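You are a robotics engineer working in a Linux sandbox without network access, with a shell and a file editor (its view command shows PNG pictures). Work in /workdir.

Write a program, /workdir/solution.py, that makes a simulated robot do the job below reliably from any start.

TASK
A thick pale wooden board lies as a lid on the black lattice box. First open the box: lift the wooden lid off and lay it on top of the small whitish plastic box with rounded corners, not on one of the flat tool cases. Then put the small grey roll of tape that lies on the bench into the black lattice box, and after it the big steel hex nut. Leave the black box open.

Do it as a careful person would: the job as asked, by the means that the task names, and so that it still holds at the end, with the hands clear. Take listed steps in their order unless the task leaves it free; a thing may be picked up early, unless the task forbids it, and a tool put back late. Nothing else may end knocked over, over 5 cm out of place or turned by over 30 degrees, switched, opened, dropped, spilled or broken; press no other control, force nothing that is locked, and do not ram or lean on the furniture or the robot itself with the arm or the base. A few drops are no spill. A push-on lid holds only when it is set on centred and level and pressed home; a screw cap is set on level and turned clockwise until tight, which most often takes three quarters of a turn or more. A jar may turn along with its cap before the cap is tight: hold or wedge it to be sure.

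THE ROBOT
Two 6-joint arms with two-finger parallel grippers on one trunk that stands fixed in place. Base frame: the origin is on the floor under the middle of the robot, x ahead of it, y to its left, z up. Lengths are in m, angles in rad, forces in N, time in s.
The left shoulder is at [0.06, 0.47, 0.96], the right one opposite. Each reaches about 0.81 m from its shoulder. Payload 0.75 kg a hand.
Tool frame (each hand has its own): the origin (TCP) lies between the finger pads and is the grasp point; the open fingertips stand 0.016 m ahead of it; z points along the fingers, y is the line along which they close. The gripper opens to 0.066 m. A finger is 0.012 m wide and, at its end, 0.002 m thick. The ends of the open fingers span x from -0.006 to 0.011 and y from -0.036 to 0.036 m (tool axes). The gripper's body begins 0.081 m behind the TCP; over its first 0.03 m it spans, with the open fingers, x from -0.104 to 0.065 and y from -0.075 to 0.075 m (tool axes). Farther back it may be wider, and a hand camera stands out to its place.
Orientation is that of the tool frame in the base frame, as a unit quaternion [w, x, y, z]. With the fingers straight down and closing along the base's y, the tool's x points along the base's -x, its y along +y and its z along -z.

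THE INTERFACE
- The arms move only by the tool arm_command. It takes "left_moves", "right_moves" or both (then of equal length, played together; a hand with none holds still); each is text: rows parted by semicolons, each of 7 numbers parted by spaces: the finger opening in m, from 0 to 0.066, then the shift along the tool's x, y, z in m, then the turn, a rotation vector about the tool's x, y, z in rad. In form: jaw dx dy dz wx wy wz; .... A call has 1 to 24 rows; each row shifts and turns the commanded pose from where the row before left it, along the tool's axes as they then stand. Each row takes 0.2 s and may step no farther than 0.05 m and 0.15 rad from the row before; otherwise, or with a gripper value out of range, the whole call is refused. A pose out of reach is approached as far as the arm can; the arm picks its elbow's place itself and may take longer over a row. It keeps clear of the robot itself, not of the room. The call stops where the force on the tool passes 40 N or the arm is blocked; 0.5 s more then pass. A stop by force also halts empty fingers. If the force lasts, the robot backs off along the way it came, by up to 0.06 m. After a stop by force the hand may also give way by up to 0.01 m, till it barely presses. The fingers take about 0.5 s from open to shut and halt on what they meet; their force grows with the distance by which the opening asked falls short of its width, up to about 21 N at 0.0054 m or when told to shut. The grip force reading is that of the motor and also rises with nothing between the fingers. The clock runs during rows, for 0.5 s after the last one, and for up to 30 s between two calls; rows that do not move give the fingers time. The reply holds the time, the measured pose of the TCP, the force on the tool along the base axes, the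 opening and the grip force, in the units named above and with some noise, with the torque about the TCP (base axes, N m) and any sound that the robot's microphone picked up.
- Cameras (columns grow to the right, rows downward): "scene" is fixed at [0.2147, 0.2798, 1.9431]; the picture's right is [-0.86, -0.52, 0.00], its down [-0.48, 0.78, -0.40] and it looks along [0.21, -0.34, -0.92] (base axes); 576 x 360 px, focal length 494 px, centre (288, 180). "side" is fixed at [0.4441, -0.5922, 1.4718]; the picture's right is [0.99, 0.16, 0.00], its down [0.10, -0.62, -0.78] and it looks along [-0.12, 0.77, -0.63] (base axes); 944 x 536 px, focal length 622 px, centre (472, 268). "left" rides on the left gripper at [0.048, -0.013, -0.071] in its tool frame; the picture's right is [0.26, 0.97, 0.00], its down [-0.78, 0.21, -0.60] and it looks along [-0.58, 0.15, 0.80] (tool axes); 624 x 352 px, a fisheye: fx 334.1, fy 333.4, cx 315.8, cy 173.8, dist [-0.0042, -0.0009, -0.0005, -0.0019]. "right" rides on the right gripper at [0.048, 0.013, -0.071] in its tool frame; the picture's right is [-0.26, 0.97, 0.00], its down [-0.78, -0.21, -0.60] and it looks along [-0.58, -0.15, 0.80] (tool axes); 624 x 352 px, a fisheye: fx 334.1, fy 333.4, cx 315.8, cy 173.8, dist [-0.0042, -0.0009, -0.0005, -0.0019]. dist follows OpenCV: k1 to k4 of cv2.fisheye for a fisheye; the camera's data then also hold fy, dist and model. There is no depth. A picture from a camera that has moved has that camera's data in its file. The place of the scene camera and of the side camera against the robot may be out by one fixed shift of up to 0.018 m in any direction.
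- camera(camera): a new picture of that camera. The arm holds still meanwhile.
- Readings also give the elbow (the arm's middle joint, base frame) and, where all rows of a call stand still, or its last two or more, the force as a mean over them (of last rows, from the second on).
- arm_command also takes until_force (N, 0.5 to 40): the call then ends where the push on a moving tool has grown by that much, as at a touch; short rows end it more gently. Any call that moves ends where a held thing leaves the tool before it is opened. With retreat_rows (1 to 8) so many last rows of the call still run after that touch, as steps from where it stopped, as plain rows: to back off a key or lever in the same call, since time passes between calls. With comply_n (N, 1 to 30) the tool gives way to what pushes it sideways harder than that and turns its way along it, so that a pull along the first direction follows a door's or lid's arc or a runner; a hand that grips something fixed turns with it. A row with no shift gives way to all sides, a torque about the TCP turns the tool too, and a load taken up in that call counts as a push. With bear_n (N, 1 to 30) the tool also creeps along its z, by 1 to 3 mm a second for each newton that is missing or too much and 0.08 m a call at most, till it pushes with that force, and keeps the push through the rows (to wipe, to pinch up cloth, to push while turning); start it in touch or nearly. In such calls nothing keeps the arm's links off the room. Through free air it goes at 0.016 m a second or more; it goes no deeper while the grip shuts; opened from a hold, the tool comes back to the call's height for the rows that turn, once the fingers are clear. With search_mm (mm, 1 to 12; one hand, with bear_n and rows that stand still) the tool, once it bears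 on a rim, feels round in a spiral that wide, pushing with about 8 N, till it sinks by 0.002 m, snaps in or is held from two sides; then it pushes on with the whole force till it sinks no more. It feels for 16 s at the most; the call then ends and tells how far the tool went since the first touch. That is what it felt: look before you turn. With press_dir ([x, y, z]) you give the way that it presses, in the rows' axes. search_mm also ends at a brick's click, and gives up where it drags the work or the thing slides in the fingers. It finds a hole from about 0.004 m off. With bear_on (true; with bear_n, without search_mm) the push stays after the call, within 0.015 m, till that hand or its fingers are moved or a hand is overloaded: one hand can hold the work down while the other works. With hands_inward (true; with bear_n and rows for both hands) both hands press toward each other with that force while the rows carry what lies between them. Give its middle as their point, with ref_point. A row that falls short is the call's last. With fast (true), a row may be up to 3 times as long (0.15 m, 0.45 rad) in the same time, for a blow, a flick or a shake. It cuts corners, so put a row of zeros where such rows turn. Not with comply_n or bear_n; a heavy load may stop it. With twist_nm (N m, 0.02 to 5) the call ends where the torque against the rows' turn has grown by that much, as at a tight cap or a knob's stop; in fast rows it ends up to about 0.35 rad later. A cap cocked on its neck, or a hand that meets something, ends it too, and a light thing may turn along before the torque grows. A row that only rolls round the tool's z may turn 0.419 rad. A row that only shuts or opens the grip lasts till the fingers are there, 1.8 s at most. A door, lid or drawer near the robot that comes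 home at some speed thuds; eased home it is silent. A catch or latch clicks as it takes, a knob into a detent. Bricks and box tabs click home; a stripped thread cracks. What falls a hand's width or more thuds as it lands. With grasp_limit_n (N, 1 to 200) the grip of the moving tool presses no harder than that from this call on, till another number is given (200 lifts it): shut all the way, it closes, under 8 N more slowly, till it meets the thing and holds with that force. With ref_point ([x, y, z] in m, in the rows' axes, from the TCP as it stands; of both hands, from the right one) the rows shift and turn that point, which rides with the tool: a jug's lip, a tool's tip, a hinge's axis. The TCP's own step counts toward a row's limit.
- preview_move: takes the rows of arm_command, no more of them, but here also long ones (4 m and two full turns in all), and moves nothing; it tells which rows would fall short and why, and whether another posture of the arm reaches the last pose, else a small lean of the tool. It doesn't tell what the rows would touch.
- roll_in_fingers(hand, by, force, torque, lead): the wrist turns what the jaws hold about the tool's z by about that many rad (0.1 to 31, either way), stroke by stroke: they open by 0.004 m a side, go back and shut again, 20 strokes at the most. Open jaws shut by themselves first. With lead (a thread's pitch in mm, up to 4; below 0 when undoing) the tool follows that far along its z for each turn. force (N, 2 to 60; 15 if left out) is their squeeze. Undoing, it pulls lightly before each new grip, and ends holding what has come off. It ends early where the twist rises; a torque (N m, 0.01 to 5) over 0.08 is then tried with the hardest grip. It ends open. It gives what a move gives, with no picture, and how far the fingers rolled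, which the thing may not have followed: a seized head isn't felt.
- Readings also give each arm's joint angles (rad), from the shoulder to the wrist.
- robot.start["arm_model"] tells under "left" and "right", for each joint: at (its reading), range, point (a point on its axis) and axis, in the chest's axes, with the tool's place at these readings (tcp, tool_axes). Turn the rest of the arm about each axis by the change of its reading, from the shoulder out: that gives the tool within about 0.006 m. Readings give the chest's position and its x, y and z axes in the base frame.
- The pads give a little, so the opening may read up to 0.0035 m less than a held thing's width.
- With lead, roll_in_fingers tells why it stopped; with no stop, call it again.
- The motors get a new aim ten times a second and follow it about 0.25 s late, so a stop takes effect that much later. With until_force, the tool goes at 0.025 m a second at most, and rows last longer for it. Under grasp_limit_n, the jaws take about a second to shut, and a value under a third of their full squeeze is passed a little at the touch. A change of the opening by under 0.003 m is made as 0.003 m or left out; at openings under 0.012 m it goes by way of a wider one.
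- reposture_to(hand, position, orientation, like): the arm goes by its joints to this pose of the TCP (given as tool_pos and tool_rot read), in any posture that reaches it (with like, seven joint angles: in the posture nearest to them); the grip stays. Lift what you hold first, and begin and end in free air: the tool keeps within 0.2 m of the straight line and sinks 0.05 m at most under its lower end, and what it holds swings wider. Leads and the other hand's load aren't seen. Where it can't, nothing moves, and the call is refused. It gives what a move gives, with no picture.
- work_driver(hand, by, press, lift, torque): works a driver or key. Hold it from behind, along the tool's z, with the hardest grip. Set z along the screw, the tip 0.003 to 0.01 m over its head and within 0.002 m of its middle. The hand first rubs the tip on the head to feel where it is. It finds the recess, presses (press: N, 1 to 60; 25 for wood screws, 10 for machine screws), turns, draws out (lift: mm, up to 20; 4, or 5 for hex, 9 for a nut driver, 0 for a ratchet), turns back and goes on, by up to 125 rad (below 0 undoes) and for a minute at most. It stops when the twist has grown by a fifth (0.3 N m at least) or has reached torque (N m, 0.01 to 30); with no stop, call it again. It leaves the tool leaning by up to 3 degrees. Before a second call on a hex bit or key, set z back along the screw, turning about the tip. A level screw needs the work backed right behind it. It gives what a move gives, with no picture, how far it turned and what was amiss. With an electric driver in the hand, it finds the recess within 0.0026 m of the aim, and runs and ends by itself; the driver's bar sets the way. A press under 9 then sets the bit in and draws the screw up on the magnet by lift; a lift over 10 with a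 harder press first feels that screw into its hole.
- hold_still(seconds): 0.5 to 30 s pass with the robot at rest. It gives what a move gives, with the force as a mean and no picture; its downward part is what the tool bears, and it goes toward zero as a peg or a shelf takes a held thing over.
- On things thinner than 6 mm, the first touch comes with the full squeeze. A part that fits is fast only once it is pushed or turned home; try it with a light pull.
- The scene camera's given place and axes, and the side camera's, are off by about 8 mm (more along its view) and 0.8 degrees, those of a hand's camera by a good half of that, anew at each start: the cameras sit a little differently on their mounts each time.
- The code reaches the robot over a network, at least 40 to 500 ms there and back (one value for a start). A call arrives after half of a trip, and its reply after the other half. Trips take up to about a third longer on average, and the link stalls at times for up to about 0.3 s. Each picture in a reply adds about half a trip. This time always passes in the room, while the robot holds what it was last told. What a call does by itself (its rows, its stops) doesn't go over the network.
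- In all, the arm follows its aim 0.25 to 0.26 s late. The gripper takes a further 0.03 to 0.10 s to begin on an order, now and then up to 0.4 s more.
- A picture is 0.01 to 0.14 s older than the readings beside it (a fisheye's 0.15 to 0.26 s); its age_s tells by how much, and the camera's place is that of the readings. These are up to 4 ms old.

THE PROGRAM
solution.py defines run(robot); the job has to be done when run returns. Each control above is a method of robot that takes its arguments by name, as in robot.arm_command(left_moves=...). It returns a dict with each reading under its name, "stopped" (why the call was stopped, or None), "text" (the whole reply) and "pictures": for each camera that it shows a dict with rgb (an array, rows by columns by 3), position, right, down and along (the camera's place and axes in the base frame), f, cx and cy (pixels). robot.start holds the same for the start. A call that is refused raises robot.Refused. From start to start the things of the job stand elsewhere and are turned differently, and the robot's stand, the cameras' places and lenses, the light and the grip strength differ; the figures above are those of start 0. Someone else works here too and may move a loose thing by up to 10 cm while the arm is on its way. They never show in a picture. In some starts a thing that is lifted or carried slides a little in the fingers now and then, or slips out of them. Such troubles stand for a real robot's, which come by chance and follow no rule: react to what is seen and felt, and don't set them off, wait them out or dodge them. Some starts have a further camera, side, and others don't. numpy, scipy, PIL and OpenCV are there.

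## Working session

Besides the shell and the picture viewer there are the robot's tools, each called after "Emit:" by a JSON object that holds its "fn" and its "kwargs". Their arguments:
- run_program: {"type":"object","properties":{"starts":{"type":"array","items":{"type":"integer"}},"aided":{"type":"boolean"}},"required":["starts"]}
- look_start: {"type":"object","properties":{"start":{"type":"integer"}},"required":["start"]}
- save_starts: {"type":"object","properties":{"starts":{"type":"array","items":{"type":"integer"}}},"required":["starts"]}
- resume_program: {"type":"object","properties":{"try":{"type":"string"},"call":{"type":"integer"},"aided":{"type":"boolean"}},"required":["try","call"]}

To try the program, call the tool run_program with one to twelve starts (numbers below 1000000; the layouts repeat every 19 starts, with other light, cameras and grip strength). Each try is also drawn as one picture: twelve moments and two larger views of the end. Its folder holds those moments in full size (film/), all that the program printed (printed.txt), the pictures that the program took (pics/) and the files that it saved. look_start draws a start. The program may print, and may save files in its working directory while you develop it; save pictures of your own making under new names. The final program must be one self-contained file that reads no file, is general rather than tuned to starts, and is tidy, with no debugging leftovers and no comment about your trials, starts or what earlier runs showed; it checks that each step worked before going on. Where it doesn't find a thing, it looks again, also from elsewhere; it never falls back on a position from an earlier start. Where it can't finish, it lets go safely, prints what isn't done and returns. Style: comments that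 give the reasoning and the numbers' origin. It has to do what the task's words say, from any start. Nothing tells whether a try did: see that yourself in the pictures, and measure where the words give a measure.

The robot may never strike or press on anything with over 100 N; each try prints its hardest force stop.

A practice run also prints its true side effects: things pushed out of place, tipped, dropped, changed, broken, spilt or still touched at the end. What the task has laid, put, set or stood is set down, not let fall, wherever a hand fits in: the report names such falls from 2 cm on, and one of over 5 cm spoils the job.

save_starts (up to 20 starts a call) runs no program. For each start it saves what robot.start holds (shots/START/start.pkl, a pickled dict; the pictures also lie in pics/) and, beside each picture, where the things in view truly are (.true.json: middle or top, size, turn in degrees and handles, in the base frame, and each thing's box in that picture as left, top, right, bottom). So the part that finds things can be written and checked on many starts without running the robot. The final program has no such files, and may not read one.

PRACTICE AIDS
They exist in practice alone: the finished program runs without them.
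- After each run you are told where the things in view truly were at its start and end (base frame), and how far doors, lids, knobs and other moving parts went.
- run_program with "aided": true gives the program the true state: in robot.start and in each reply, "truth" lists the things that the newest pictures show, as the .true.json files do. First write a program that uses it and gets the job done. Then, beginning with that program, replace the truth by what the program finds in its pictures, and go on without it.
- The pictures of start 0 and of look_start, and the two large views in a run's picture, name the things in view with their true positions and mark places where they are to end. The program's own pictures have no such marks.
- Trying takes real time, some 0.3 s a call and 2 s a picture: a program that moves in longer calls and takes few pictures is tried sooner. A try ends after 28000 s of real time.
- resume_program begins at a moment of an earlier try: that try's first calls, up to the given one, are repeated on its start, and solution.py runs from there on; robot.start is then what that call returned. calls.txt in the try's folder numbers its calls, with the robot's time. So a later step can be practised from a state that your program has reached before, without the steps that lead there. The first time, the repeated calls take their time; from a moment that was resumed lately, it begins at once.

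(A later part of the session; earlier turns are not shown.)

View /workdir/dev/m1.png

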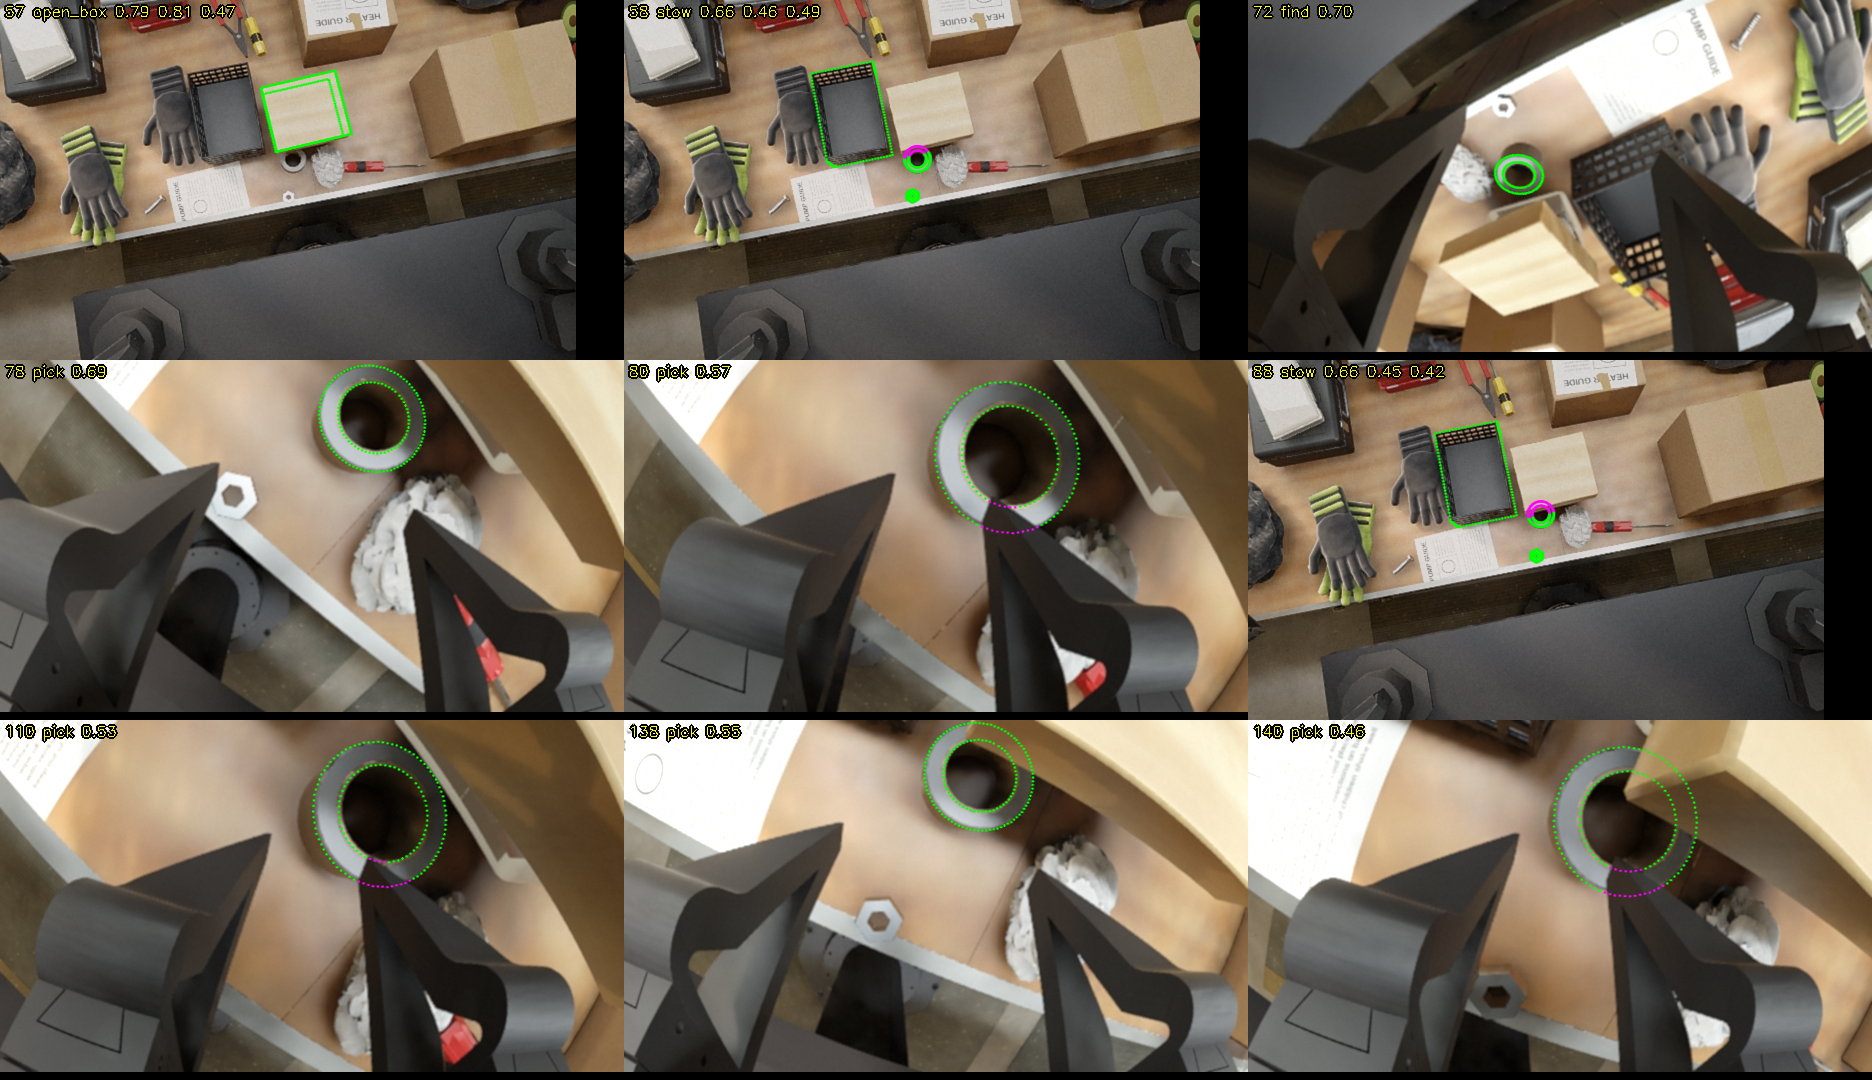

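View /workdir/runs/029_start9/film.png

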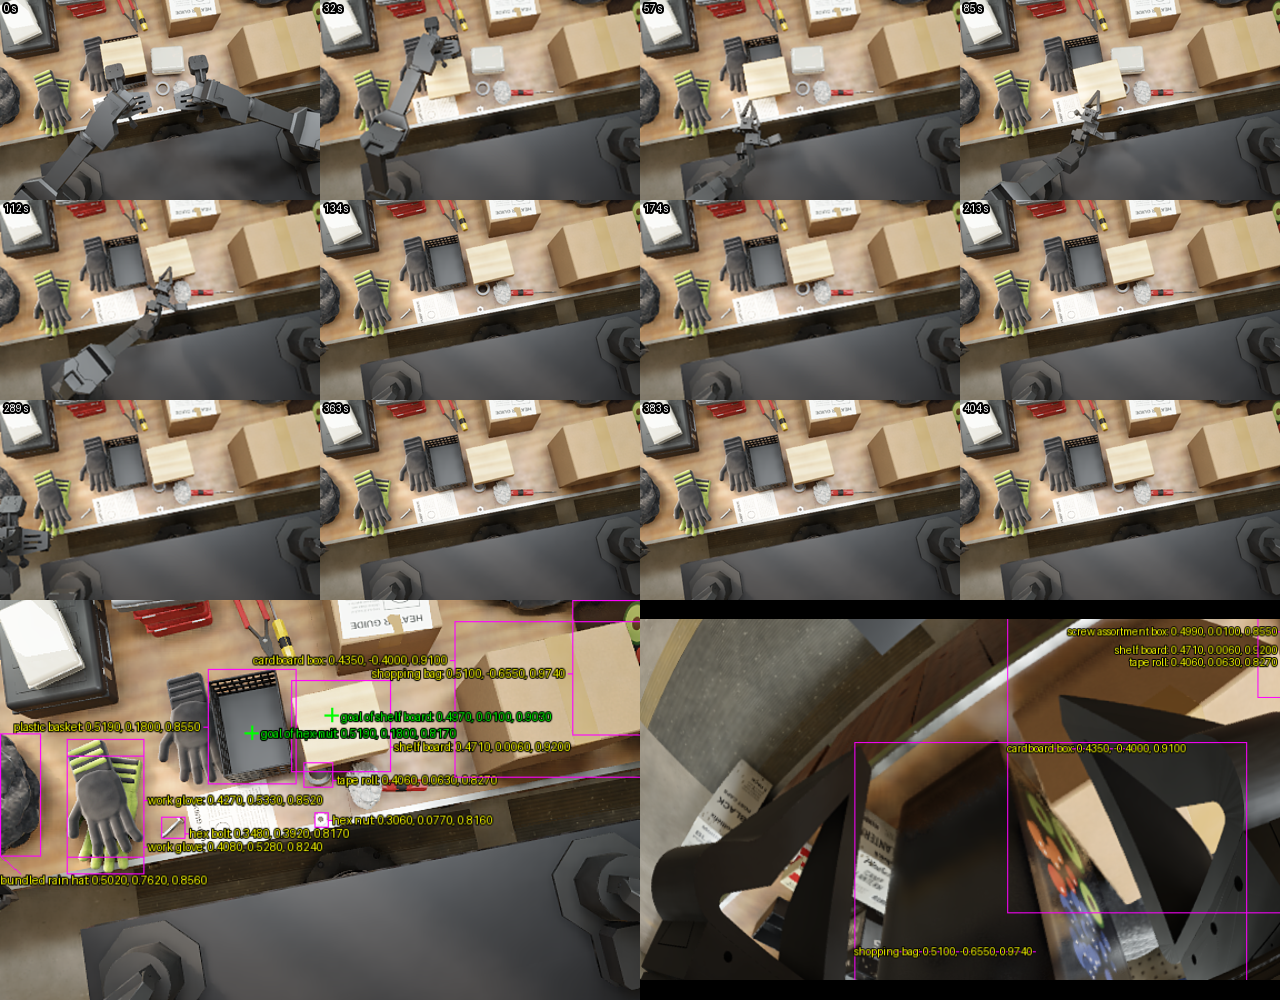

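```bash
cd /workdir; grep -n -A75 'scene stow' runs/029_start11/log.txt | cut -c1-200 | grep -v look_into | grep -v "share .* true err \[1" | head -150
```

```text
90:  [64] scene stow
91-      locate(next 0.41) black box [513 182 851] yaw 1 tilt 0 score 0.71 share 1.00 true err [-6  2 -4] yaw 1
92-      locate(next 0.45) nut [317  62 817] yaw 17 tilt 0 score 0.60 share 1.00 true err [-1  2  1] yaw -3
93-      locate(next 0.30) tape [388  53 829] yaw 0 tilt 0 score 0.53 share 0.71 true err [-2  3  2] yaw 0
94- 135.2 pick      l [ 326   52 1027] err [ 3  1 -3] rot 0.8 F [-5 14 -4] jaw 0.0661 q2 1.06
95- 138.1 pick      l [322  49 923] err [-2 -2  0] rot 0.5 F [ 2 -4  6] jaw 0.0661 q2 1.33
96-  [68] left pick
97-      locate(next 0.25) tape [386  54 828] yaw 0 tilt 0 score 0.70 share 1.00 true err [-4  4  1] yaw 0
98- 140.6 pick      l [350  66 871] err [ 2  2 -1] rot 0.1 F [ 1 -6  5] jaw 0.0319 q2 1.41
99-  [70] left pick
100-      locate(next 0.00) tape [386  53 828] yaw -0 tilt 0 score 0.60 share 0.84 true err [-4  3  1] yaw 0
101- 143.4 pick      l [366  64 858] err [ 0 -8 21] rot 2.0 F [-8  4 21] jaw 0.0316 q2 1.42
102- 144.7 pick      l [369  64 857] err [ 3 -8 20] rot 3.0 F [-6 -8 36] jaw 0.031 q2 1.43
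103-  EXTRA stopped in row 3 (left hand) the force on the tool passed its limit at 43 N (the readings are from after the stop); the commanded pose is now the measured one
104-left arm stopped: stopped in row 3 (left hand): the force on the tool passed its limit at 43 N (the readings are from after the stop); the commanded pose is now the measured one
105- 145.8 pick      l [370  63 858] err [0 0 0] rot 0.0 F [-1  0  2] jaw 0.0319 q2 1.42
106- 147.1 grip 0.032 [370  63 858] opening 0.0319 force 0.0
107- 149.8 pick      l [327  61 906] err [  6  10 -17] rot 2.6 F [ 3 -5 -5] jaw 0.0319 q2 1.35
108- 152.5 stow      l [ 322   52 1099] err [ 0  1 -1] rot 0.2 F [  0   2 -10] jaw 0.0319 q2 0.99
109- 160.4 stow      l [ 245  567 1131] err [ 5  7 -9] rot 2.6 F [ -6  -6 -10] jaw 0.0661 q2 1.76
110:  [79] scene stow tape [397  56 827]/1/90
111-      locate(next 0.41) black box [514 183 849] yaw 1 tilt 0 score 0.70 share 1.00 true err [-5  3 -6] yaw 1
112-      locate(next 0.45) nut [317  62 817] yaw 17 tilt 0 score 0.60 share 1.00 true err [-1  2  1] yaw -3
113-      locate(next 0.31) tape [394  59 829] yaw 0 tilt 0 score 0.51 share 0.62 true err [-3  3  2] yaw 0
114- 171.9 pick      l [ 317   52 1034] err [-8 -6  4] rot 1.9 F [-4 10 -2] jaw 0.0661 q2 1.17
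115- 174.7 pick      l [326  59 920] err [ 0  0 -1] rot 0.5 F [ 1 -5  6] jaw 0.0661 q2 1.40
116-  [83] left pick
117-      locate(next 0.22) tape [392  59 830] yaw -0 tilt 0 score 0.70 share 1.00 true err [-5  3  3] yaw 0
118- 177.4 pick      l [352  71 872] err [-1  0  0] rot 0.2 F [ 0 -6  5] jaw 0.0319 q2 1.48
119-  [85] left pick
120-      locate(next 0.00) tape [393  60 828] yaw 0 tilt 0 score 0.62 share 0.88 true err [-4  4  1] yaw 0
121- 180.4 pick      l [373  71 857] err [ 0 -7 20] rot 2.3 F [-6  0 20] jaw 0.0316 q2 1.49
122- 181.7 pick      l [374  71 857] err [ 1 -7 20] rot 2.5 F [-8 -1 34] jaw 0.0316 q2 1.49
123-  EXTRA stopped in row 3 (left hand) the force on the tool passed its limit at 45 N (the readings are from after the stop); the commanded pose is now the measured one
124-left arm stopped: stopped in row 3 (left hand): the force on the tool passed its limit at 45 N (the readings are from after the stop); the commanded pose is now the measured one
125- 182.9 pick      l [375  70 857] err [0 0 0] rot 0.0 F [-1  0  2] jaw 0.0316 q2 1.49
126- 184.2 grip 0.032 [375  70 857] opening 0.0319 force 0.1
127- 187.1 pick      l [328  69 888] err [  4   9 -35] rot 4.1 F [ 0  2 -8] jaw 0.0319 q2 1.43
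128- 189.7 stow      l [ 324   53 1074] err [  0  -7 -26] rot 3.5 F [ -7  23 -10] jaw 0.0319 q2 0.99
129- 197.7 stow      l [ 245  567 1131] err [ 5  7 -9] rot 2.1 F [ -6  -5 -11] jaw 0.0661 q2 1.77
130:  [94] scene stow white box [494  -9 855]/-85/0 tape [390  59 827]/2/90
131-      locate(next 0.41) black box [513 182 851] yaw 1 tilt 0 score 0.71 share 1.00 true err [-6  2 -4] yaw 1
132-      locate(next 0.45) nut [317  62 817] yaw 17 tilt 0 score 0.60 share 1.00 true err [-1  2  1] yaw -3
133-      locate(next 0.30) tape [388  62 829] yaw 0 tilt 0 score 0.55 share 0.73 true err [-2  3  2] yaw 0
134- 208.5 pick      l [ 321   60 1035] err [-6 -5  5] rot 1.2 F [-7 19 -6] jaw 0.0661 q2 1.15
135- 211.0 pick      l [325  66 925] err [-2  2 -1] rot 0.3 F [ 2 -5  6] jaw 0.0661 q2 1.43
136- 212.1 pick      l [325  67 922] err [-2  3 -3] rot 0.7 F [-8 17 -1] jaw 0.0661 q2 1.42
137- 213.2 pick      l [326  65 926] err [-1  0  0] rot 0.5 F [-7 16 -1] jaw 0.0661 q2 1.40
138-  [100] left pick
139-      locate(next 0.23) tape [385  63 829] yaw 0 tilt 0 score 0.70 share 1.00 true err [-5  4  2] yaw 0
140- 215.7 pick      l [349  76 872] err [-1  0 -2] rot 0.4 F [ 1 -4  5] jaw 0.0319 q2 1.48
141-  [102] left pick
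142-      locate(next 0.00) tape [386  63 828] yaw 0 tilt 0 score 0.64 share 0.86 true err [-4  4  1] yaw 0
143- 218.8 pick      l [368  78 851] err [ 0 -4 14] rot 1.8 F [-8  5 16] jaw 0.0316 q2 1.51
144- 219.9 pick      l [373  76 851] err [ 5 -7 14] rot 2.2 F [-12  16  22] jaw 0.0313 q2 1.49
145- 221.2 pick      l [373  76 851] err [ 5 -6 14] rot 2.3 F [-5  0 34] jaw 0.0316 q2 1.49
146-  EXTRA stopped in row 3 (left hand) the force on the tool passed its limit at 42 N (the readings are from after the stop); the commanded pose is now the measured one
147-left arm stopped: stopped in row 3 (left hand): the force on the tool passed its limit at 42 N (the readings are from after the stop); the commanded pose is now the measured one
148- 222.4 pick      l [373  76 851] err [0 0 0] rot 0.0 F [ 1 -3  3] jaw 0.0319 q2 1.49
149- 223.6 grip 0.032 [373  76 851] opening 0.0319 force 0.0
150- 226.5 pick      l [324  74 888] err [ -2   9 -38] rot 4.9 F [ 0  2 -9] jaw 0.0319 q2 1.43
151- 229.2 stow      l [ 327   59 1072] err [  1  -7 -28] rot 3.5 F [ -8  22 -11] jaw 0.0319 q2 0.99
152- 237.2 stow      l [ 245  568 1132] err [ 5  8 -8] rot 2.6 F [ -6  -6 -10] jaw 0.0661 q2 1.76
153:  [112] scene stow tape [372  63 827]/4/90
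154-      locate(next 0.41) black box [513 182 851] yaw 1 tilt 0 score 0.71 share 1.00 true err [-6  2 -4] yaw 1
155-      locate(next 0.45) nut [317  62 817] yaw 17 tilt 0 score 0.60 share 1.00 true err [-1  2  1] yaw -3
156-      locate(next 0.31) tape [370  66 831] yaw -0 tilt 0 score 0.67 share 1.00 true err [-2  3  4] yaw 0
157- 248.3 pick      l [ 327   72 1031] err [-4 -6  1] rot 1.4 F [-9 18 -7] jaw 0.0661 q2 1.16
158- 250.8 pick      l [329  79 934] err [-2  1 -1] rot 0.5 F [ 2 -4  7] jaw 0.0661 q2 1.42
159-  [116] left pick
160-      locate(next 0.27) tape [368  67 828] yaw 0 tilt 0 score 0.73 share 1.00 true err [-4  4  1] yaw 0
161- 253.2 pick      l [343  83 877] err [ 0 -1  0] rot 0.2 F [ 1 -5  5] jaw 0.0319 q2 1.49
162-  [118] left pick
163-      locate(next 0.00) tape [369  67 828] yaw -0 tilt 0 score 0.66 share 0.85 true err [-3  4  1] yaw 0
164- 255.8 pick      l [352  88 838] err [-1  0 -1] rot 0.1 F [ 2 -4  6] jaw 0.0319 q2 1.54
165- 257.3 grip 0 [352  88 837] opening 0.0119 force 32.9
166- 260.6 pick      l [331  79 933] err [ 1  0 -2] rot 0.5 F [-1  2 -9] jaw 0.0119 q2 1.42
167- 263.6 set_in    l [ 330   79 1012] err [0 0 2] rot 0.3 F [ -1   2 -10] jaw 0.0119 q2 1.23
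168- 276.9 set_in    l [ 490  192 1007] err [ 0  2 -3] rot 0.9 F [-11   6  -3] jaw 0.0116 q2 1.06
169- 279.0 set_in    l [490 191 953] err [ 1  1 -1] rot 0.4 F [ 5 -1  6] jaw 0.0116 q2 1.22
170-  [127] left set_in tape [473 194 942]/-117/89
171-      measure |n|0.7 [ 0 -2] off [ 0.9 -0.9  1.3 -3.   0.4  1.9] step [-1  4  0] as black box [514 175 856] yaw 1 tilt 1 score 0.79 share 0.28 true err [-5 -5  1] yaw 1
172- 282.5 set_in    l [488 187 874] err [-2 -1  0] rot 0.2 F [ 3 -1  4] jaw 0.0116 q2 1.37
173- 284.6 set_in    l [488 188 845] err [-1  0  0] rot 0.1 F [ 3 -3  6] jaw 0.0116 q2 1.40
174- 286.5 grip 0.032 [488 188 845] opening 0.0316 force 0.0
175- 288.8 set_in    l [489 187 903] err [ 0 -1  0] rot 0.5 F [-2  1 -8] jaw 0.0316 q2 1.31
179-      locate(next 0.35) tape [462 190 834] yaw -0 tilt 0 score 0.65 share 1.00 true err [-11   4   3] yaw 0
180- 299.7 stow      l [ 453  220 1098] err [ 0  1 -2] rot 0.2 F [-1  1 -9] jaw 0.0655 q2 1.02
181- 303.8 stow      l [ 239  565 1140] err [-1  5  0] rot 1.0 F [ 2 -1 -5] jaw 0.0655 q2 1.76
182:  [138] scene stow
183-      locate(next 0.41) black box [514 183 849] yaw 1 tilt 0 score 0.71 share 1.00 true err [-5  3 -6] yaw 1
184-      locate(next 0.45) nut [317  62 817] yaw 17 tilt 0 score 0.59 share 1.00 true err [-1  2  1] yaw -3
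185- 314.7 pick      l [ 304   57 1030] err [-9 -4  0] rot 1.6 F [-10  19  -8] jaw 0.0655 q2 1.05
186- 317.3 pick      l [311  59 930] err [-2 -2  1] rot 0.5 F [ 2 -3  7] jaw 0.0655 q2 1.34
187-  [142] left pick
188-      locate(next 0.33) nut [316  69 819] yaw 21 tilt 0 score 0.80 share 1.00 true err [-2  9  3] yaw 1
189- 321.3 pick      l [311  67 871] err [ 0 -1  0] rot 0.3 F [ 2 -3  6] jaw 0.0435 q2 1.46
190-  [144] left pick
191-      locate(next 0.00) nut [315  68 816] yaw 21 tilt 0 score 0.75 share 1.00 true err [-3  8  0] yaw 1
192- 324.1 pick      l [312  69 827] err [ 1  2 -1] rot 0.4 F [ 2 -4  5] jaw 0.0435 q2 1.52
193- 325.5 grip 0 [312  69 826] opening 0.0255 force 33.4
194- 328.8 pick      l [310  65 928] err [ 0 -2  1] rot 0.3 F [ -1   2 -10] jaw 0.0255 q2 1.37
195- 332.1 set_in    l [ 313   67 1011] err [2 1 1] rot 0.7 F [ -1   3 -10] jaw 0.0255 q2 1.16
196- 340.5 set_in    l [ 528  182 1005] err [-1 -1 -5] rot 0.9 F [-20  12  -6] jaw 0.0255 q2 1.05
197- 342.6 set_in    l [531 183 943] err [2 0 1] rot 0.6 F [-22  15  -5] jaw 0.0255 q2 0.99
198-  [152] left set_in nut [535 180 933]/90/9
199-      measure |n|1.3 [ 4 -1] off [ 0.9 -0.9  1.4 -2.3 -0.5  1.3] step [3 0 0] as black box [511 181 856] yaw 0 tilt 1 score 0.80 share 0.35 true err [-8  1  1] yaw 0
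200- 346.0 set_in    l [534 181 866] err [ 1 -1  3] rot 0.8 F [-3  2  4] jaw 0.0255 q2 1.01
201- 348.0 set_in    l [531 182 831] err [-2  0 -3] rot 0.8 F [-23  14   0] jaw 0.0255 q2 0.97
202- 349.5 grip 0.044 [530 181 831] opening 0.0435 force 0.0
203- 351.8 set_in    l [532 180 891] err [-1 -2 -1] rot 0.4 F [ 19 -12  -2] jaw 0.0435 q2 1.01
207-      locate(next 0.43) nut [523 187 826] yaw 0 tilt 0 score 0.67 share 1.00 true err [-7  7  6] yaw 1
208- 358.6 finish    l [ 453  220 1099] err [-1  0 -1] rot 0.4 F [-1 -1 -9] jaw 0.0655 q2 1.02
209- 362.7 finish    l [ 239  564 1142] err [-1  4  2] rot 0.9 F [ 1 -2 -9] jaw 0.0655 q2 1.75
210-  [162] scene finish
211-      locate(next 0.54) board [474  -5 920] yaw 86 tilt 0 score 0.74 share 1.00 true err [-2  5  0] yaw 1
212-      fit [0 0 1] board [473  -5 921] yaw 86 tilt 0 score 0.77 share 1.00 true err [-3  5  1] yaw 1
213-      fit [-7  8 -3] board [479  -1 827] yaw 86 tilt 0 score 0.44 share 1.00 true err [  3   9 -93] yaw 1
214-Done: the lid lies on the white box, the tape and the nut in the black box.
```

```bash
cd /workdir; head -85 runs/029_start1/log.txt | cut -c1-200
```

```text
   4.2 open_box  l [ 240  562 1135] err [ 0  2 -5] rot 1.2 F [ -7  -5 -11] jaw 0.066 q2 1.77
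   5.2 open_box  r [ 277  -88 1096] err [ 0  0 -4] rot 0.5 F [-11 -19 -14] jaw 0.066 q2 1.01
   9.4 open_box  r [ 200 -522 1139] err [ 0 -2 -1] rot 1.2 F [ -6   4 -12] jaw 0.066 q2 1.86
  [4] scene open_box board [496 167 920]/89/0 black box [496 167 855]/-1/0 white box [ 408 -162  855]/-176/0 tape [340  50 827]/0/90 nut [269  86 816]/119/0
      locate(next 0.57) board [496 152 923] yaw 89 tilt 0 score 0.87 share 1.00 true err [  0 -15   3] yaw 0
      locate(next 0.50) black box [496 152 854] yaw 179 tilt 0 score 0.62 share 0.62 true err [  0 -15  -1] yaw 0
      locate(next 0.36) tape [344  35 829] yaw 0 tilt 0 score 0.70 share 1.00 true err [  4 -15   2] yaw 0
      locate(next 0.42) nut [273  71 817] yaw 35 tilt 0 score 0.61 share 1.00 true err [  4 -15   1] yaw 6
  14.7 slide_lid l [ 412  204 1073] err [-3 -7  3] rot 0.3 F [-15  12 -10] jaw 0.066 q2 1.24
  [6] left slide_lid
      measure |n|1.2 [-2 11] off [ 0.7  0.3  0.  -2.3 -0.  -0.8] step [-1 -2 -2] as board [498 168 924] yaw 88 tilt 2 score 0.84 share 0.77 true err [2 1 4] yaw -1
  18.6 slide_lid l [566 164 986] err [-2 -1 -4] rot 0.8 F [-20  14  -3] jaw 0.066 q2 1.02
  20.6 slide_lid l [594 162 938] err [-1 -2  2] rot 0.2 F [-22  14  -2] jaw 0.066 q2 0.97
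  25.3 slide_lid l [504 164 930] err [ 3 -1 -4] rot 0.7 F [ 26 -16   0] jaw 0.066 q2 0.97
  26.7 slide_lid l [496 165 931] err [ 2  0 -4] rot 0.4 F [ 5 -2 -5] jaw 0.066 q2 0.98
  29.5 slide_lid l [511 167 977] err [ 2  2 -7] rot 0.7 F [ 25 -17   5] jaw 0.066 q2 0.99
  31.5 open_box  l [ 510  164 1092] err [ 0 -1 -8] rot 1.0 F [ 13 -10   4] jaw 0.066 q2 1.05
  36.1 open_box  l [ 236  562 1145] err [-4  2  5] rot 1.7 F [ 0 -2 -9] jaw 0.066 q2 1.76
  [14] scene open_box board [414 170 920]/89/0 black box [495 167 855]/-1/0
      locate(next 0.49) board [414 164 924] yaw 89 tilt 0 score 0.78 share 1.00 true err [ 0 -6  4] yaw 0
      locate(next 0.46) black box [492 161 853] yaw 180 tilt 0 score 0.58 share 0.52 true err [-3 -6 -2] yaw 1
      locate(next 0.36) tape [341  46 828] yaw 0 tilt 0 score 0.68 share 1.00 true err [ 1 -4  1] yaw 0
      locate(next 0.42) nut [270  82 817] yaw 17 tilt 0 score 0.61 share 1.00 true err [ 1 -4  1] yaw -12
      locate(next 0.48) white box [ 409 -163  858] yaw 5 tilt 0 score 0.75 share 1.00 true err [ 1 -1  3] yaw 1
  44.5 reposture err [-8 -5 -1] q [-1.43  0.43  1.57 -1.95 -1.74  2.62] None
  45.5 pinch_lid l [ 297  109 1030] err [-8 -6  0] rot 2.0 F [-2 17 -1] jaw 0.066 q2 1.57
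  47.9 pinch_lid l [304 117 972] err [-1  1 -8] rot 1.2 F [ 0 -5  5] jaw 0.066 q2 1.62
  49.1 pinch_lid l [305 115 973] err [ 0  0 -7] rot 1.2 F [-1  2 -8] jaw 0.066 q2 1.61
  50.1 pinch_lid l [305 115 979] err [ 0  0 -1] rot 0.3 F [ 0  1 -8] jaw 0.066 q2 1.61
  [20] left pinch_lid
      measure |n|0.8 [-3  3] off [ 1.   0.3 -0.6 -2.1  0.5 -0.6] step [ 3 -3  2] as board [407 172 919] yaw 89 tilt 1 score 0.63 share 0.49 true err [-7  2 -1] yaw 0
  53.6 pinch_lid l [301 114 922] err [-1 -4  2] rot 0.7 F [ 1 -4  3] jaw 0.066 q2 1.73
  54.7 pinch_lid l [303 118 920] err [1 1 0] rot 0.2 F [ 0 -4  3] jaw 0.066 q2 1.74
  [23] left pinch_lid
      measure |n|0.8 [1 0] off [ 0.7  0.  -0.6 -2.3  0.3 -0.3] step [-2  0  2] as board [413 169 918] yaw 89 tilt 0 score 0.73 share 0.53 true err [-1 -1 -2] yaw 0
  57.6 pinch_lid l [345 137 919] err [-1  0 -1] rot 0.2 F [  2 -15  -9] jaw 0.066 q2 1.79
  [25] left pinch_lid
      measure |n|0.4 [0 0] off [ 0.7  0.  -0.4 -2.3  0.3 -0.4] step [ 0  1 -1] as board [411 168 920] yaw 89 tilt 0 score 0.66 share 0.57 true err [-3 -2  0] yaw 0
  59.8 pinch_lid l [360 143 920] err [0 0 0] rot 0.3 F [  2 -15  -9] jaw 0.066 q2 1.80
  61.1 grip 0 [361 142 922] opening 0.0408 force 21.8
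  63.7 carry_lid l [359 143 976] err [ -1   1 -14] rot 2.2 F [  2   2 -19] jaw 0.04 q2 1.79
  64.7 carry_lid l [360 143 990] err [-1  1  0] rot 0.3 F [  6 -17 -18] jaw 0.04 q2 1.80
  [30] scene watch_lid board [415 170 987]/87/3
      fit [ 4 -3  0] board [415 166 987] yaw 88 tilt 3 score 0.75 share 0.89 true err [ 0 -4  0] yaw 1
      locate(next 0.40) white box [ 410 -162  858] yaw 5 tilt 0 score 0.74 share 1.00 true err [2 0 3] yaw 1
  68.4 carry_lid l [350 176 957] err [ 1 -3  3] rot 0.9 F [  2 -11 -11] jaw 0.04 q2 1.97
  72.2 carry_lid l [395  86 956] err [0 0 0] rot 0.2 F [  2 -10 -12] jaw 0.04 q2 1.97
  74.6 carry_lid l [380 127 928] err [0 0 0] rot 0.5 F [  4 -11 -13] jaw 0.04 q2 2.14
  78.4 carry_lid l [368  44 927] err [-1 -1  0] rot 0.4 F [  0  -4 -12] jaw 0.04 q2 2.14
  80.8 carry_lid l [347  80 917] err [-2 -7 10] rot 3.2 F [  6 -14 -10] jaw 0.041 q2 2.30
  84.4 carry_lid l [295  34 909] err [ 1  1 -1] rot 2.3 F [  2  -5 -10] jaw 0.041 q2 2.30
  [37] scene watch_lid board [322 -16 898]/1/10 black box [493 175 855]/-4/0
      fit [-1 -1 -1] board [325 -19 905] yaw 2 tilt 5 score 0.87 share 0.89 true err [ 3 -3  7] yaw 1
      locate(next 0.43) white box [ 410 -162  859] yaw 5 tilt 0 score 0.74 share 1.00 true err [2 0 4] yaw 1
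  87.2 carry_lid l [318  -5 932] err [ 1  3 -2] rot 0.6 F [-7 11 -9] jaw 0.041 q2 2.14
  88.4 carry_lid l [319  -5 932] err [ 1  0 -1] rot 0.2 F [  1  -2 -12] jaw 0.041 q2 2.14
  90.8 carry_lid l [342 -41 963] err [ 0  2 -1] rot 0.2 F [ -7  11 -11] jaw 0.041 q2 1.96
  92.0 carry_lid l [341 -42 962] err [ 0  0 -2] rot 0.4 F [  2  -1 -13] jaw 0.041 q2 1.96
  [42] scene watch_lid board [369 -91 950]/2/10 white box [ 415 -188  855]/-179/0
      fit [2 5 3] board [373 -90 962] yaw 3 tilt 4 score 0.79 share 0.88 true err [ 4  1 12] yaw 1
      locate(next 0.37) white box [ 417 -189  859] yaw 2 tilt 0 score 0.60 share 0.69 true err [ 2 -1  4] yaw 1
  95.6 carry_lid l [359 -73 998] err [-1  0 -2] rot 0.6 F [ -6  12 -11] jaw 0.041 q2 1.79
  97.0 carry_lid l [356 -76 986] err [1 1 5] rot 0.8 F [ 0  2 -1] jaw 0.041 q2 1.79
  99.4 carry_lid l [ 370 -103 1025] err [-1  0  1] rot 0.4 F [-10  15  -9] jaw 0.041 q2 1.62
 101.2 carry_lid l [ 368 -110  975] err [ 0 -1 -4] rot 0.3 F [-2  7  0] jaw 0.041 q2 1.62
  [47] scene watch_lid board [ 397 -160  963]/2/10
      fit [-1 -1 -5] board [ 399 -160  968] yaw 2 tilt 7 score 0.85 share 0.89 true err [2 0 5] yaw 0
      locate(next 0.40) white box [ 417 -190  855] yaw 1 tilt 0 score 0.48 share 0.24 true err [ 2 -2  0] yaw 0
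 103.1 carry_lid l [ 374 -122  992] err [ 0  0 -2] rot 0.5 F [ -8  15 -10] jaw 0.041 q2 1.55
 104.7 carry_lid l [ 376 -123  963] err [0 0 2] rot 0.3 F [-4  8 -2] jaw 0.041 q2 1.55
  [50] scene watch_lid board [ 405 -172  952]/2/9
      fit [ 1  0 -4] board [ 408 -172  957] yaw 2 tilt 7 score 0.85 share 0.88 true err [3 0 5] yaw -0
      locate(next 0.41) white box [ 416 -190  855] yaw 2 tilt 0 score 0.42 share 0.00 true err [ 1 -2  0] yaw 1
 107.2 lay_lid   l [ 378 -121  935] err [ 2  0 15] rot 2.6 F [-10  20   3] jaw 0.04 q2 1.54
 108.4 lay_lid   l [ 378 -121  927] err [1 0 7] rot 1.1 F [1 0 4] jaw 0.041 q2 1.54
 109.8 lay_lid   l [ 378 -120  925] err [2 0 5] rot 0.6 F [ 7 -6 -5] jaw 0.0413 q2 1.55
 111.2 grip 0.05 [ 378 -120  925] opening 0.0503 force 0.1
 112.6 grip 0.066 [ 378 -120  925] opening 0.066 force 0.1
 113.6 lay_lid   l [ 374 -118  918] err [-1  1 -4] rot 0.8 F [  8 -15 -10] jaw 0.066 q2 1.56
 114.6 lay_lid   l [ 372 -113  922] err [-2  1 -5] rot 1.0 F [ 10 -17 -10] jaw 0.066 q2 1.59
 115.6 lay_lid   l [ 369 -108  923] err [-2  0 -5] rot 0.9 F [  8 -17  -8] jaw 0.066 q2 1.62
 117.0 lay_lid   l [363 -93 926] err [-2  0 -5] rot 0.8 F [ 10 -17  -7] jaw 0.066 q2 1.70
 119.0 lay_lid   l [344 -53 934] err [-2  0 -3] rot 0.6 F [  7 -16  -9] jaw 0.066 q2 1.90
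 121.6 open_box  l [ 346  -53 1099] err [ 0  0 -1] rot 0.6 F [  0   0 -10] jaw 0.066 q2 1.75
 124.8 reposture err [ 1 -3 -2] q [ 0.46 -0.49  1.77 -0.01  1.86  0.01] None
```

```bash
cd /workdir; for d in runs/027* runs/028* runs/029*; do [ -f $d/log.txt ] || continue; echo -n "$d: "; grep ' carry_lid l' $d/log.txt | sed 's/.*l \[ *\([-0-9]*\) *\([-0-9]*\) *\([-0-9]*\)\] err.*q2 \(.*\)/\3(\4)/' | tr '\n' ' '; echo; grep 'scene watch_lid' $d/log.txt | sed 's/.*watch_lid//' | tr '\n' ';'; echo; done
```

```text
runs/027_start0: 967(2.49) 989(2.48) 1019(2.33) 988(2.33) 1017(2.17) 999(2.17) 1027(2.03) 993(2.03) 1041(1.82) 995(1.82) 1046(1.61) 993(1.61) 1022(1.49) 980(1.49) 1014(1.36) 979(1.36) 1004(1.27) 958(1.27) 
 board [439 133 984]/87/5; board [371 -73 986]/61/5; board [ 419 -154  987]/61/5; board [ 441 -194  973]/61/5; board [ 451 -206  951]/62/5;
runs/027_start10: 969(2.05) 990(2.05) 966(2.18) 967(2.19) 967(2.19) 1000(2.02) 994(2.02) 1039(1.83) 993(1.83) 1047(1.61) 978(1.61) 999(1.52) 960(1.52) 
 board [550 184 987]/-178/3; board [373 -25 961]/174/3; board [417 -98 987]/173/3; board [ 443 -137  971]/173/3; board [ 456 -151  950]/174/6;
runs/027_start15: 

runs/027_start16: 974(2.59) 988(2.58) 1015(2.43) 994(2.43) 1021(2.29) 995(2.28) 1025(2.13) 993(2.13) 1033(1.94) 995(1.93) 1043(1.74) 991(1.74) 1019(1.62) 979(1.62) 1007(1.51) 978(1.51) 998(1.43) 960(1.43) 
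 board [391 182 983]/89/3; board [389  75 990]/94/2; board [409 -13 987]/95/3; board [421 -59 974]/95/3; board [422 -74 957]/95/2;
runs/028_start15: 969(2.36) 989(2.34) 1018(2.20) 992(2.20) 1026(2.04) 991(2.04) 1026(1.89) 993(1.89) 1030(1.73) 993(1.73) 1028(1.58) 996(1.57) 1039(1.42) 993(1.41) 1029(1.28) 978(1.27) 1023(1.12) 979(1.12) 1012(1.01) 960(1.01) 
 board [485 132 985]/90/3; board [443 -70 985]/92/3; board [ 496 -160  977]/91/10; board [ 517 -202  962]/91/10; board [ 530 -212  942]/91/10;
runs/028_start16: 974(2.60) 991(2.59) 1019(2.42) 993(2.42) 1025(2.25) 995(2.25) 1032(2.07) 994(2.07) 1037(1.86) 994(1.86) 1042(1.66) 994(1.66) 1022(1.55) 979(1.55) 1011(1.43) 978(1.43) 1003(1.34) 957(1.33) 
 board [393 184 989]/88/2; board [395  76 988]/98/6; board [409 -13 989]/98/6; board [423 -56 968]/98/10; board [423 -74 948]/98/9;
runs/028_start2: 969(2.60) 988(2.59) 1019(2.42) 994(2.42) 1029(2.24) 992(2.24) 1028(2.06) 996(2.06) 1036(1.88) 995(1.88) 1028(1.73) 993(1.73) 1031(1.59) 992(1.59) 1028(1.44) 995(1.44) 1032(1.30) 978(1.30) 1013(1.17) 982(1.17) 1011(1.06) 958(1.06) 
 board [394 129 986]/88/3; board [393 -77 994]/86/3; board [ 422 -161  994]/85/3; board [ 435 -204  982]/85/3; board [ 442 -217  958]/85/3;
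runs/028_start4: 966(2.38) 987(2.38) 1010(2.26) 995(2.25) 1022(2.12) 995(2.12) 1037(1.93) 995(1.92) 1040(1.73) 996(1.73) 1023(1.62) 977(1.62) 1005(1.51) 979(1.50) 1001(1.41) 961(1.41) 
 board [436 132 987]/90/2; board [459  78 993]/92/2; board [499  -5 991]/92/5; board [522 -42 974]/92/5; board [527 -58 955]/92/5;
runs/029_start1: 976(1.79) 990(1.80) 957(1.97) 956(1.97) 928(2.14) 927(2.14) 917(2.30) 909(2.30) 932(2.14) 932(2.14) 963(1.96) 962(1.96) 998(1.79) 986(1.79) 1025(1.62) 975(1.62) 992(1.55) 963(1.55) 
 board [415 170 987]/87/3; board [322 -16 898]/1/10 black box [493 175 855]/-4/0; board [369 -91 950]/2/10 white box [ 415 -188  855]/-179/0; board [ 397 -160  963]/2/10; board [ 405 -172  952]/2/9;
runs/029_start11: 976(1.98) 989(1.98) 1007(1.91) 988(1.91) 1024(1.75) 993(1.75) 1026(1.62) 994(1.62) 1034(1.46) 993(1.46) 1031(1.32) 978(1.32) 1017(1.17) 981(1.17) 1013(1.06) 960(1.06) 
 board [437 182 988]/89/2; board [435 135 987]/83/2; board [471  54 986]/84/8; board [477   8 974]/84/8; board [479  -8 953]/84/8;
runs/029_start3: 975(2.57) 989(2.57) 1024(2.36) 986(2.36) 1028(2.16) 998(2.16) 993(2.16) 1031(1.97) 995(1.97) 1036(1.79) 994(1.79) 1023(1.67) 979(1.67) 1004(1.57) 976(1.56) 996(1.49) 961(1.49) 
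 board [462 200 987]/-168/3; board [379 -18 992]/-173/3; board [411 -98 994]/-173/3; board [ 433 -140  976]/-173/4; board [ 441 -153  962]/-173/3;
runs/029_start5: 976(1.91) 990(1.91) 998(1.88) 990(1.88) 1024(1.73) 994(1.73) 1030(1.58) 995(1.58) 1036(1.43) 992(1.43) 1031(1.28) 979(1.29) 1018(1.14) 977(1.14) 1007(1.03) 960(1.04) 
 board [431 174 989]/92/2; board [447 140 989]/85/2; board [478  59 991]/86/2; board [495  15 975]/85/2; board [499   3 955]/86/6;
runs/029_start8: 966(2.24) 986(2.24) 1029(2.03) 988(2.03) 1041(1.82) 993(1.82) 1040(1.62) 992(1.62) 1021(1.51) 983(1.51) 1012(1.40) 976(1.39) 1004(1.29) 959(1.29) 
 board [522 167 984]/173/2; board [395 -52 983]/-180/3; board [ 434 -141  981]/180/9; board [ 448 -181  964]/180/9; board [ 452 -199  948]/179/8;
runs/029_start9: 967(2.55) 986(2.54) 999(2.48) 990(2.48) 1023(2.31) 995(2.31) 1028(2.14) 992(2.14) 1035(1.96) 978(1.96) 989(1.89) 961(1.89) 
 board [439 179 984]/89/3; board [398 132 988]/93/2; board [445  55 990]/93/2; board [473  19 975]/93/2; board [478   3 958]/93/2;
```

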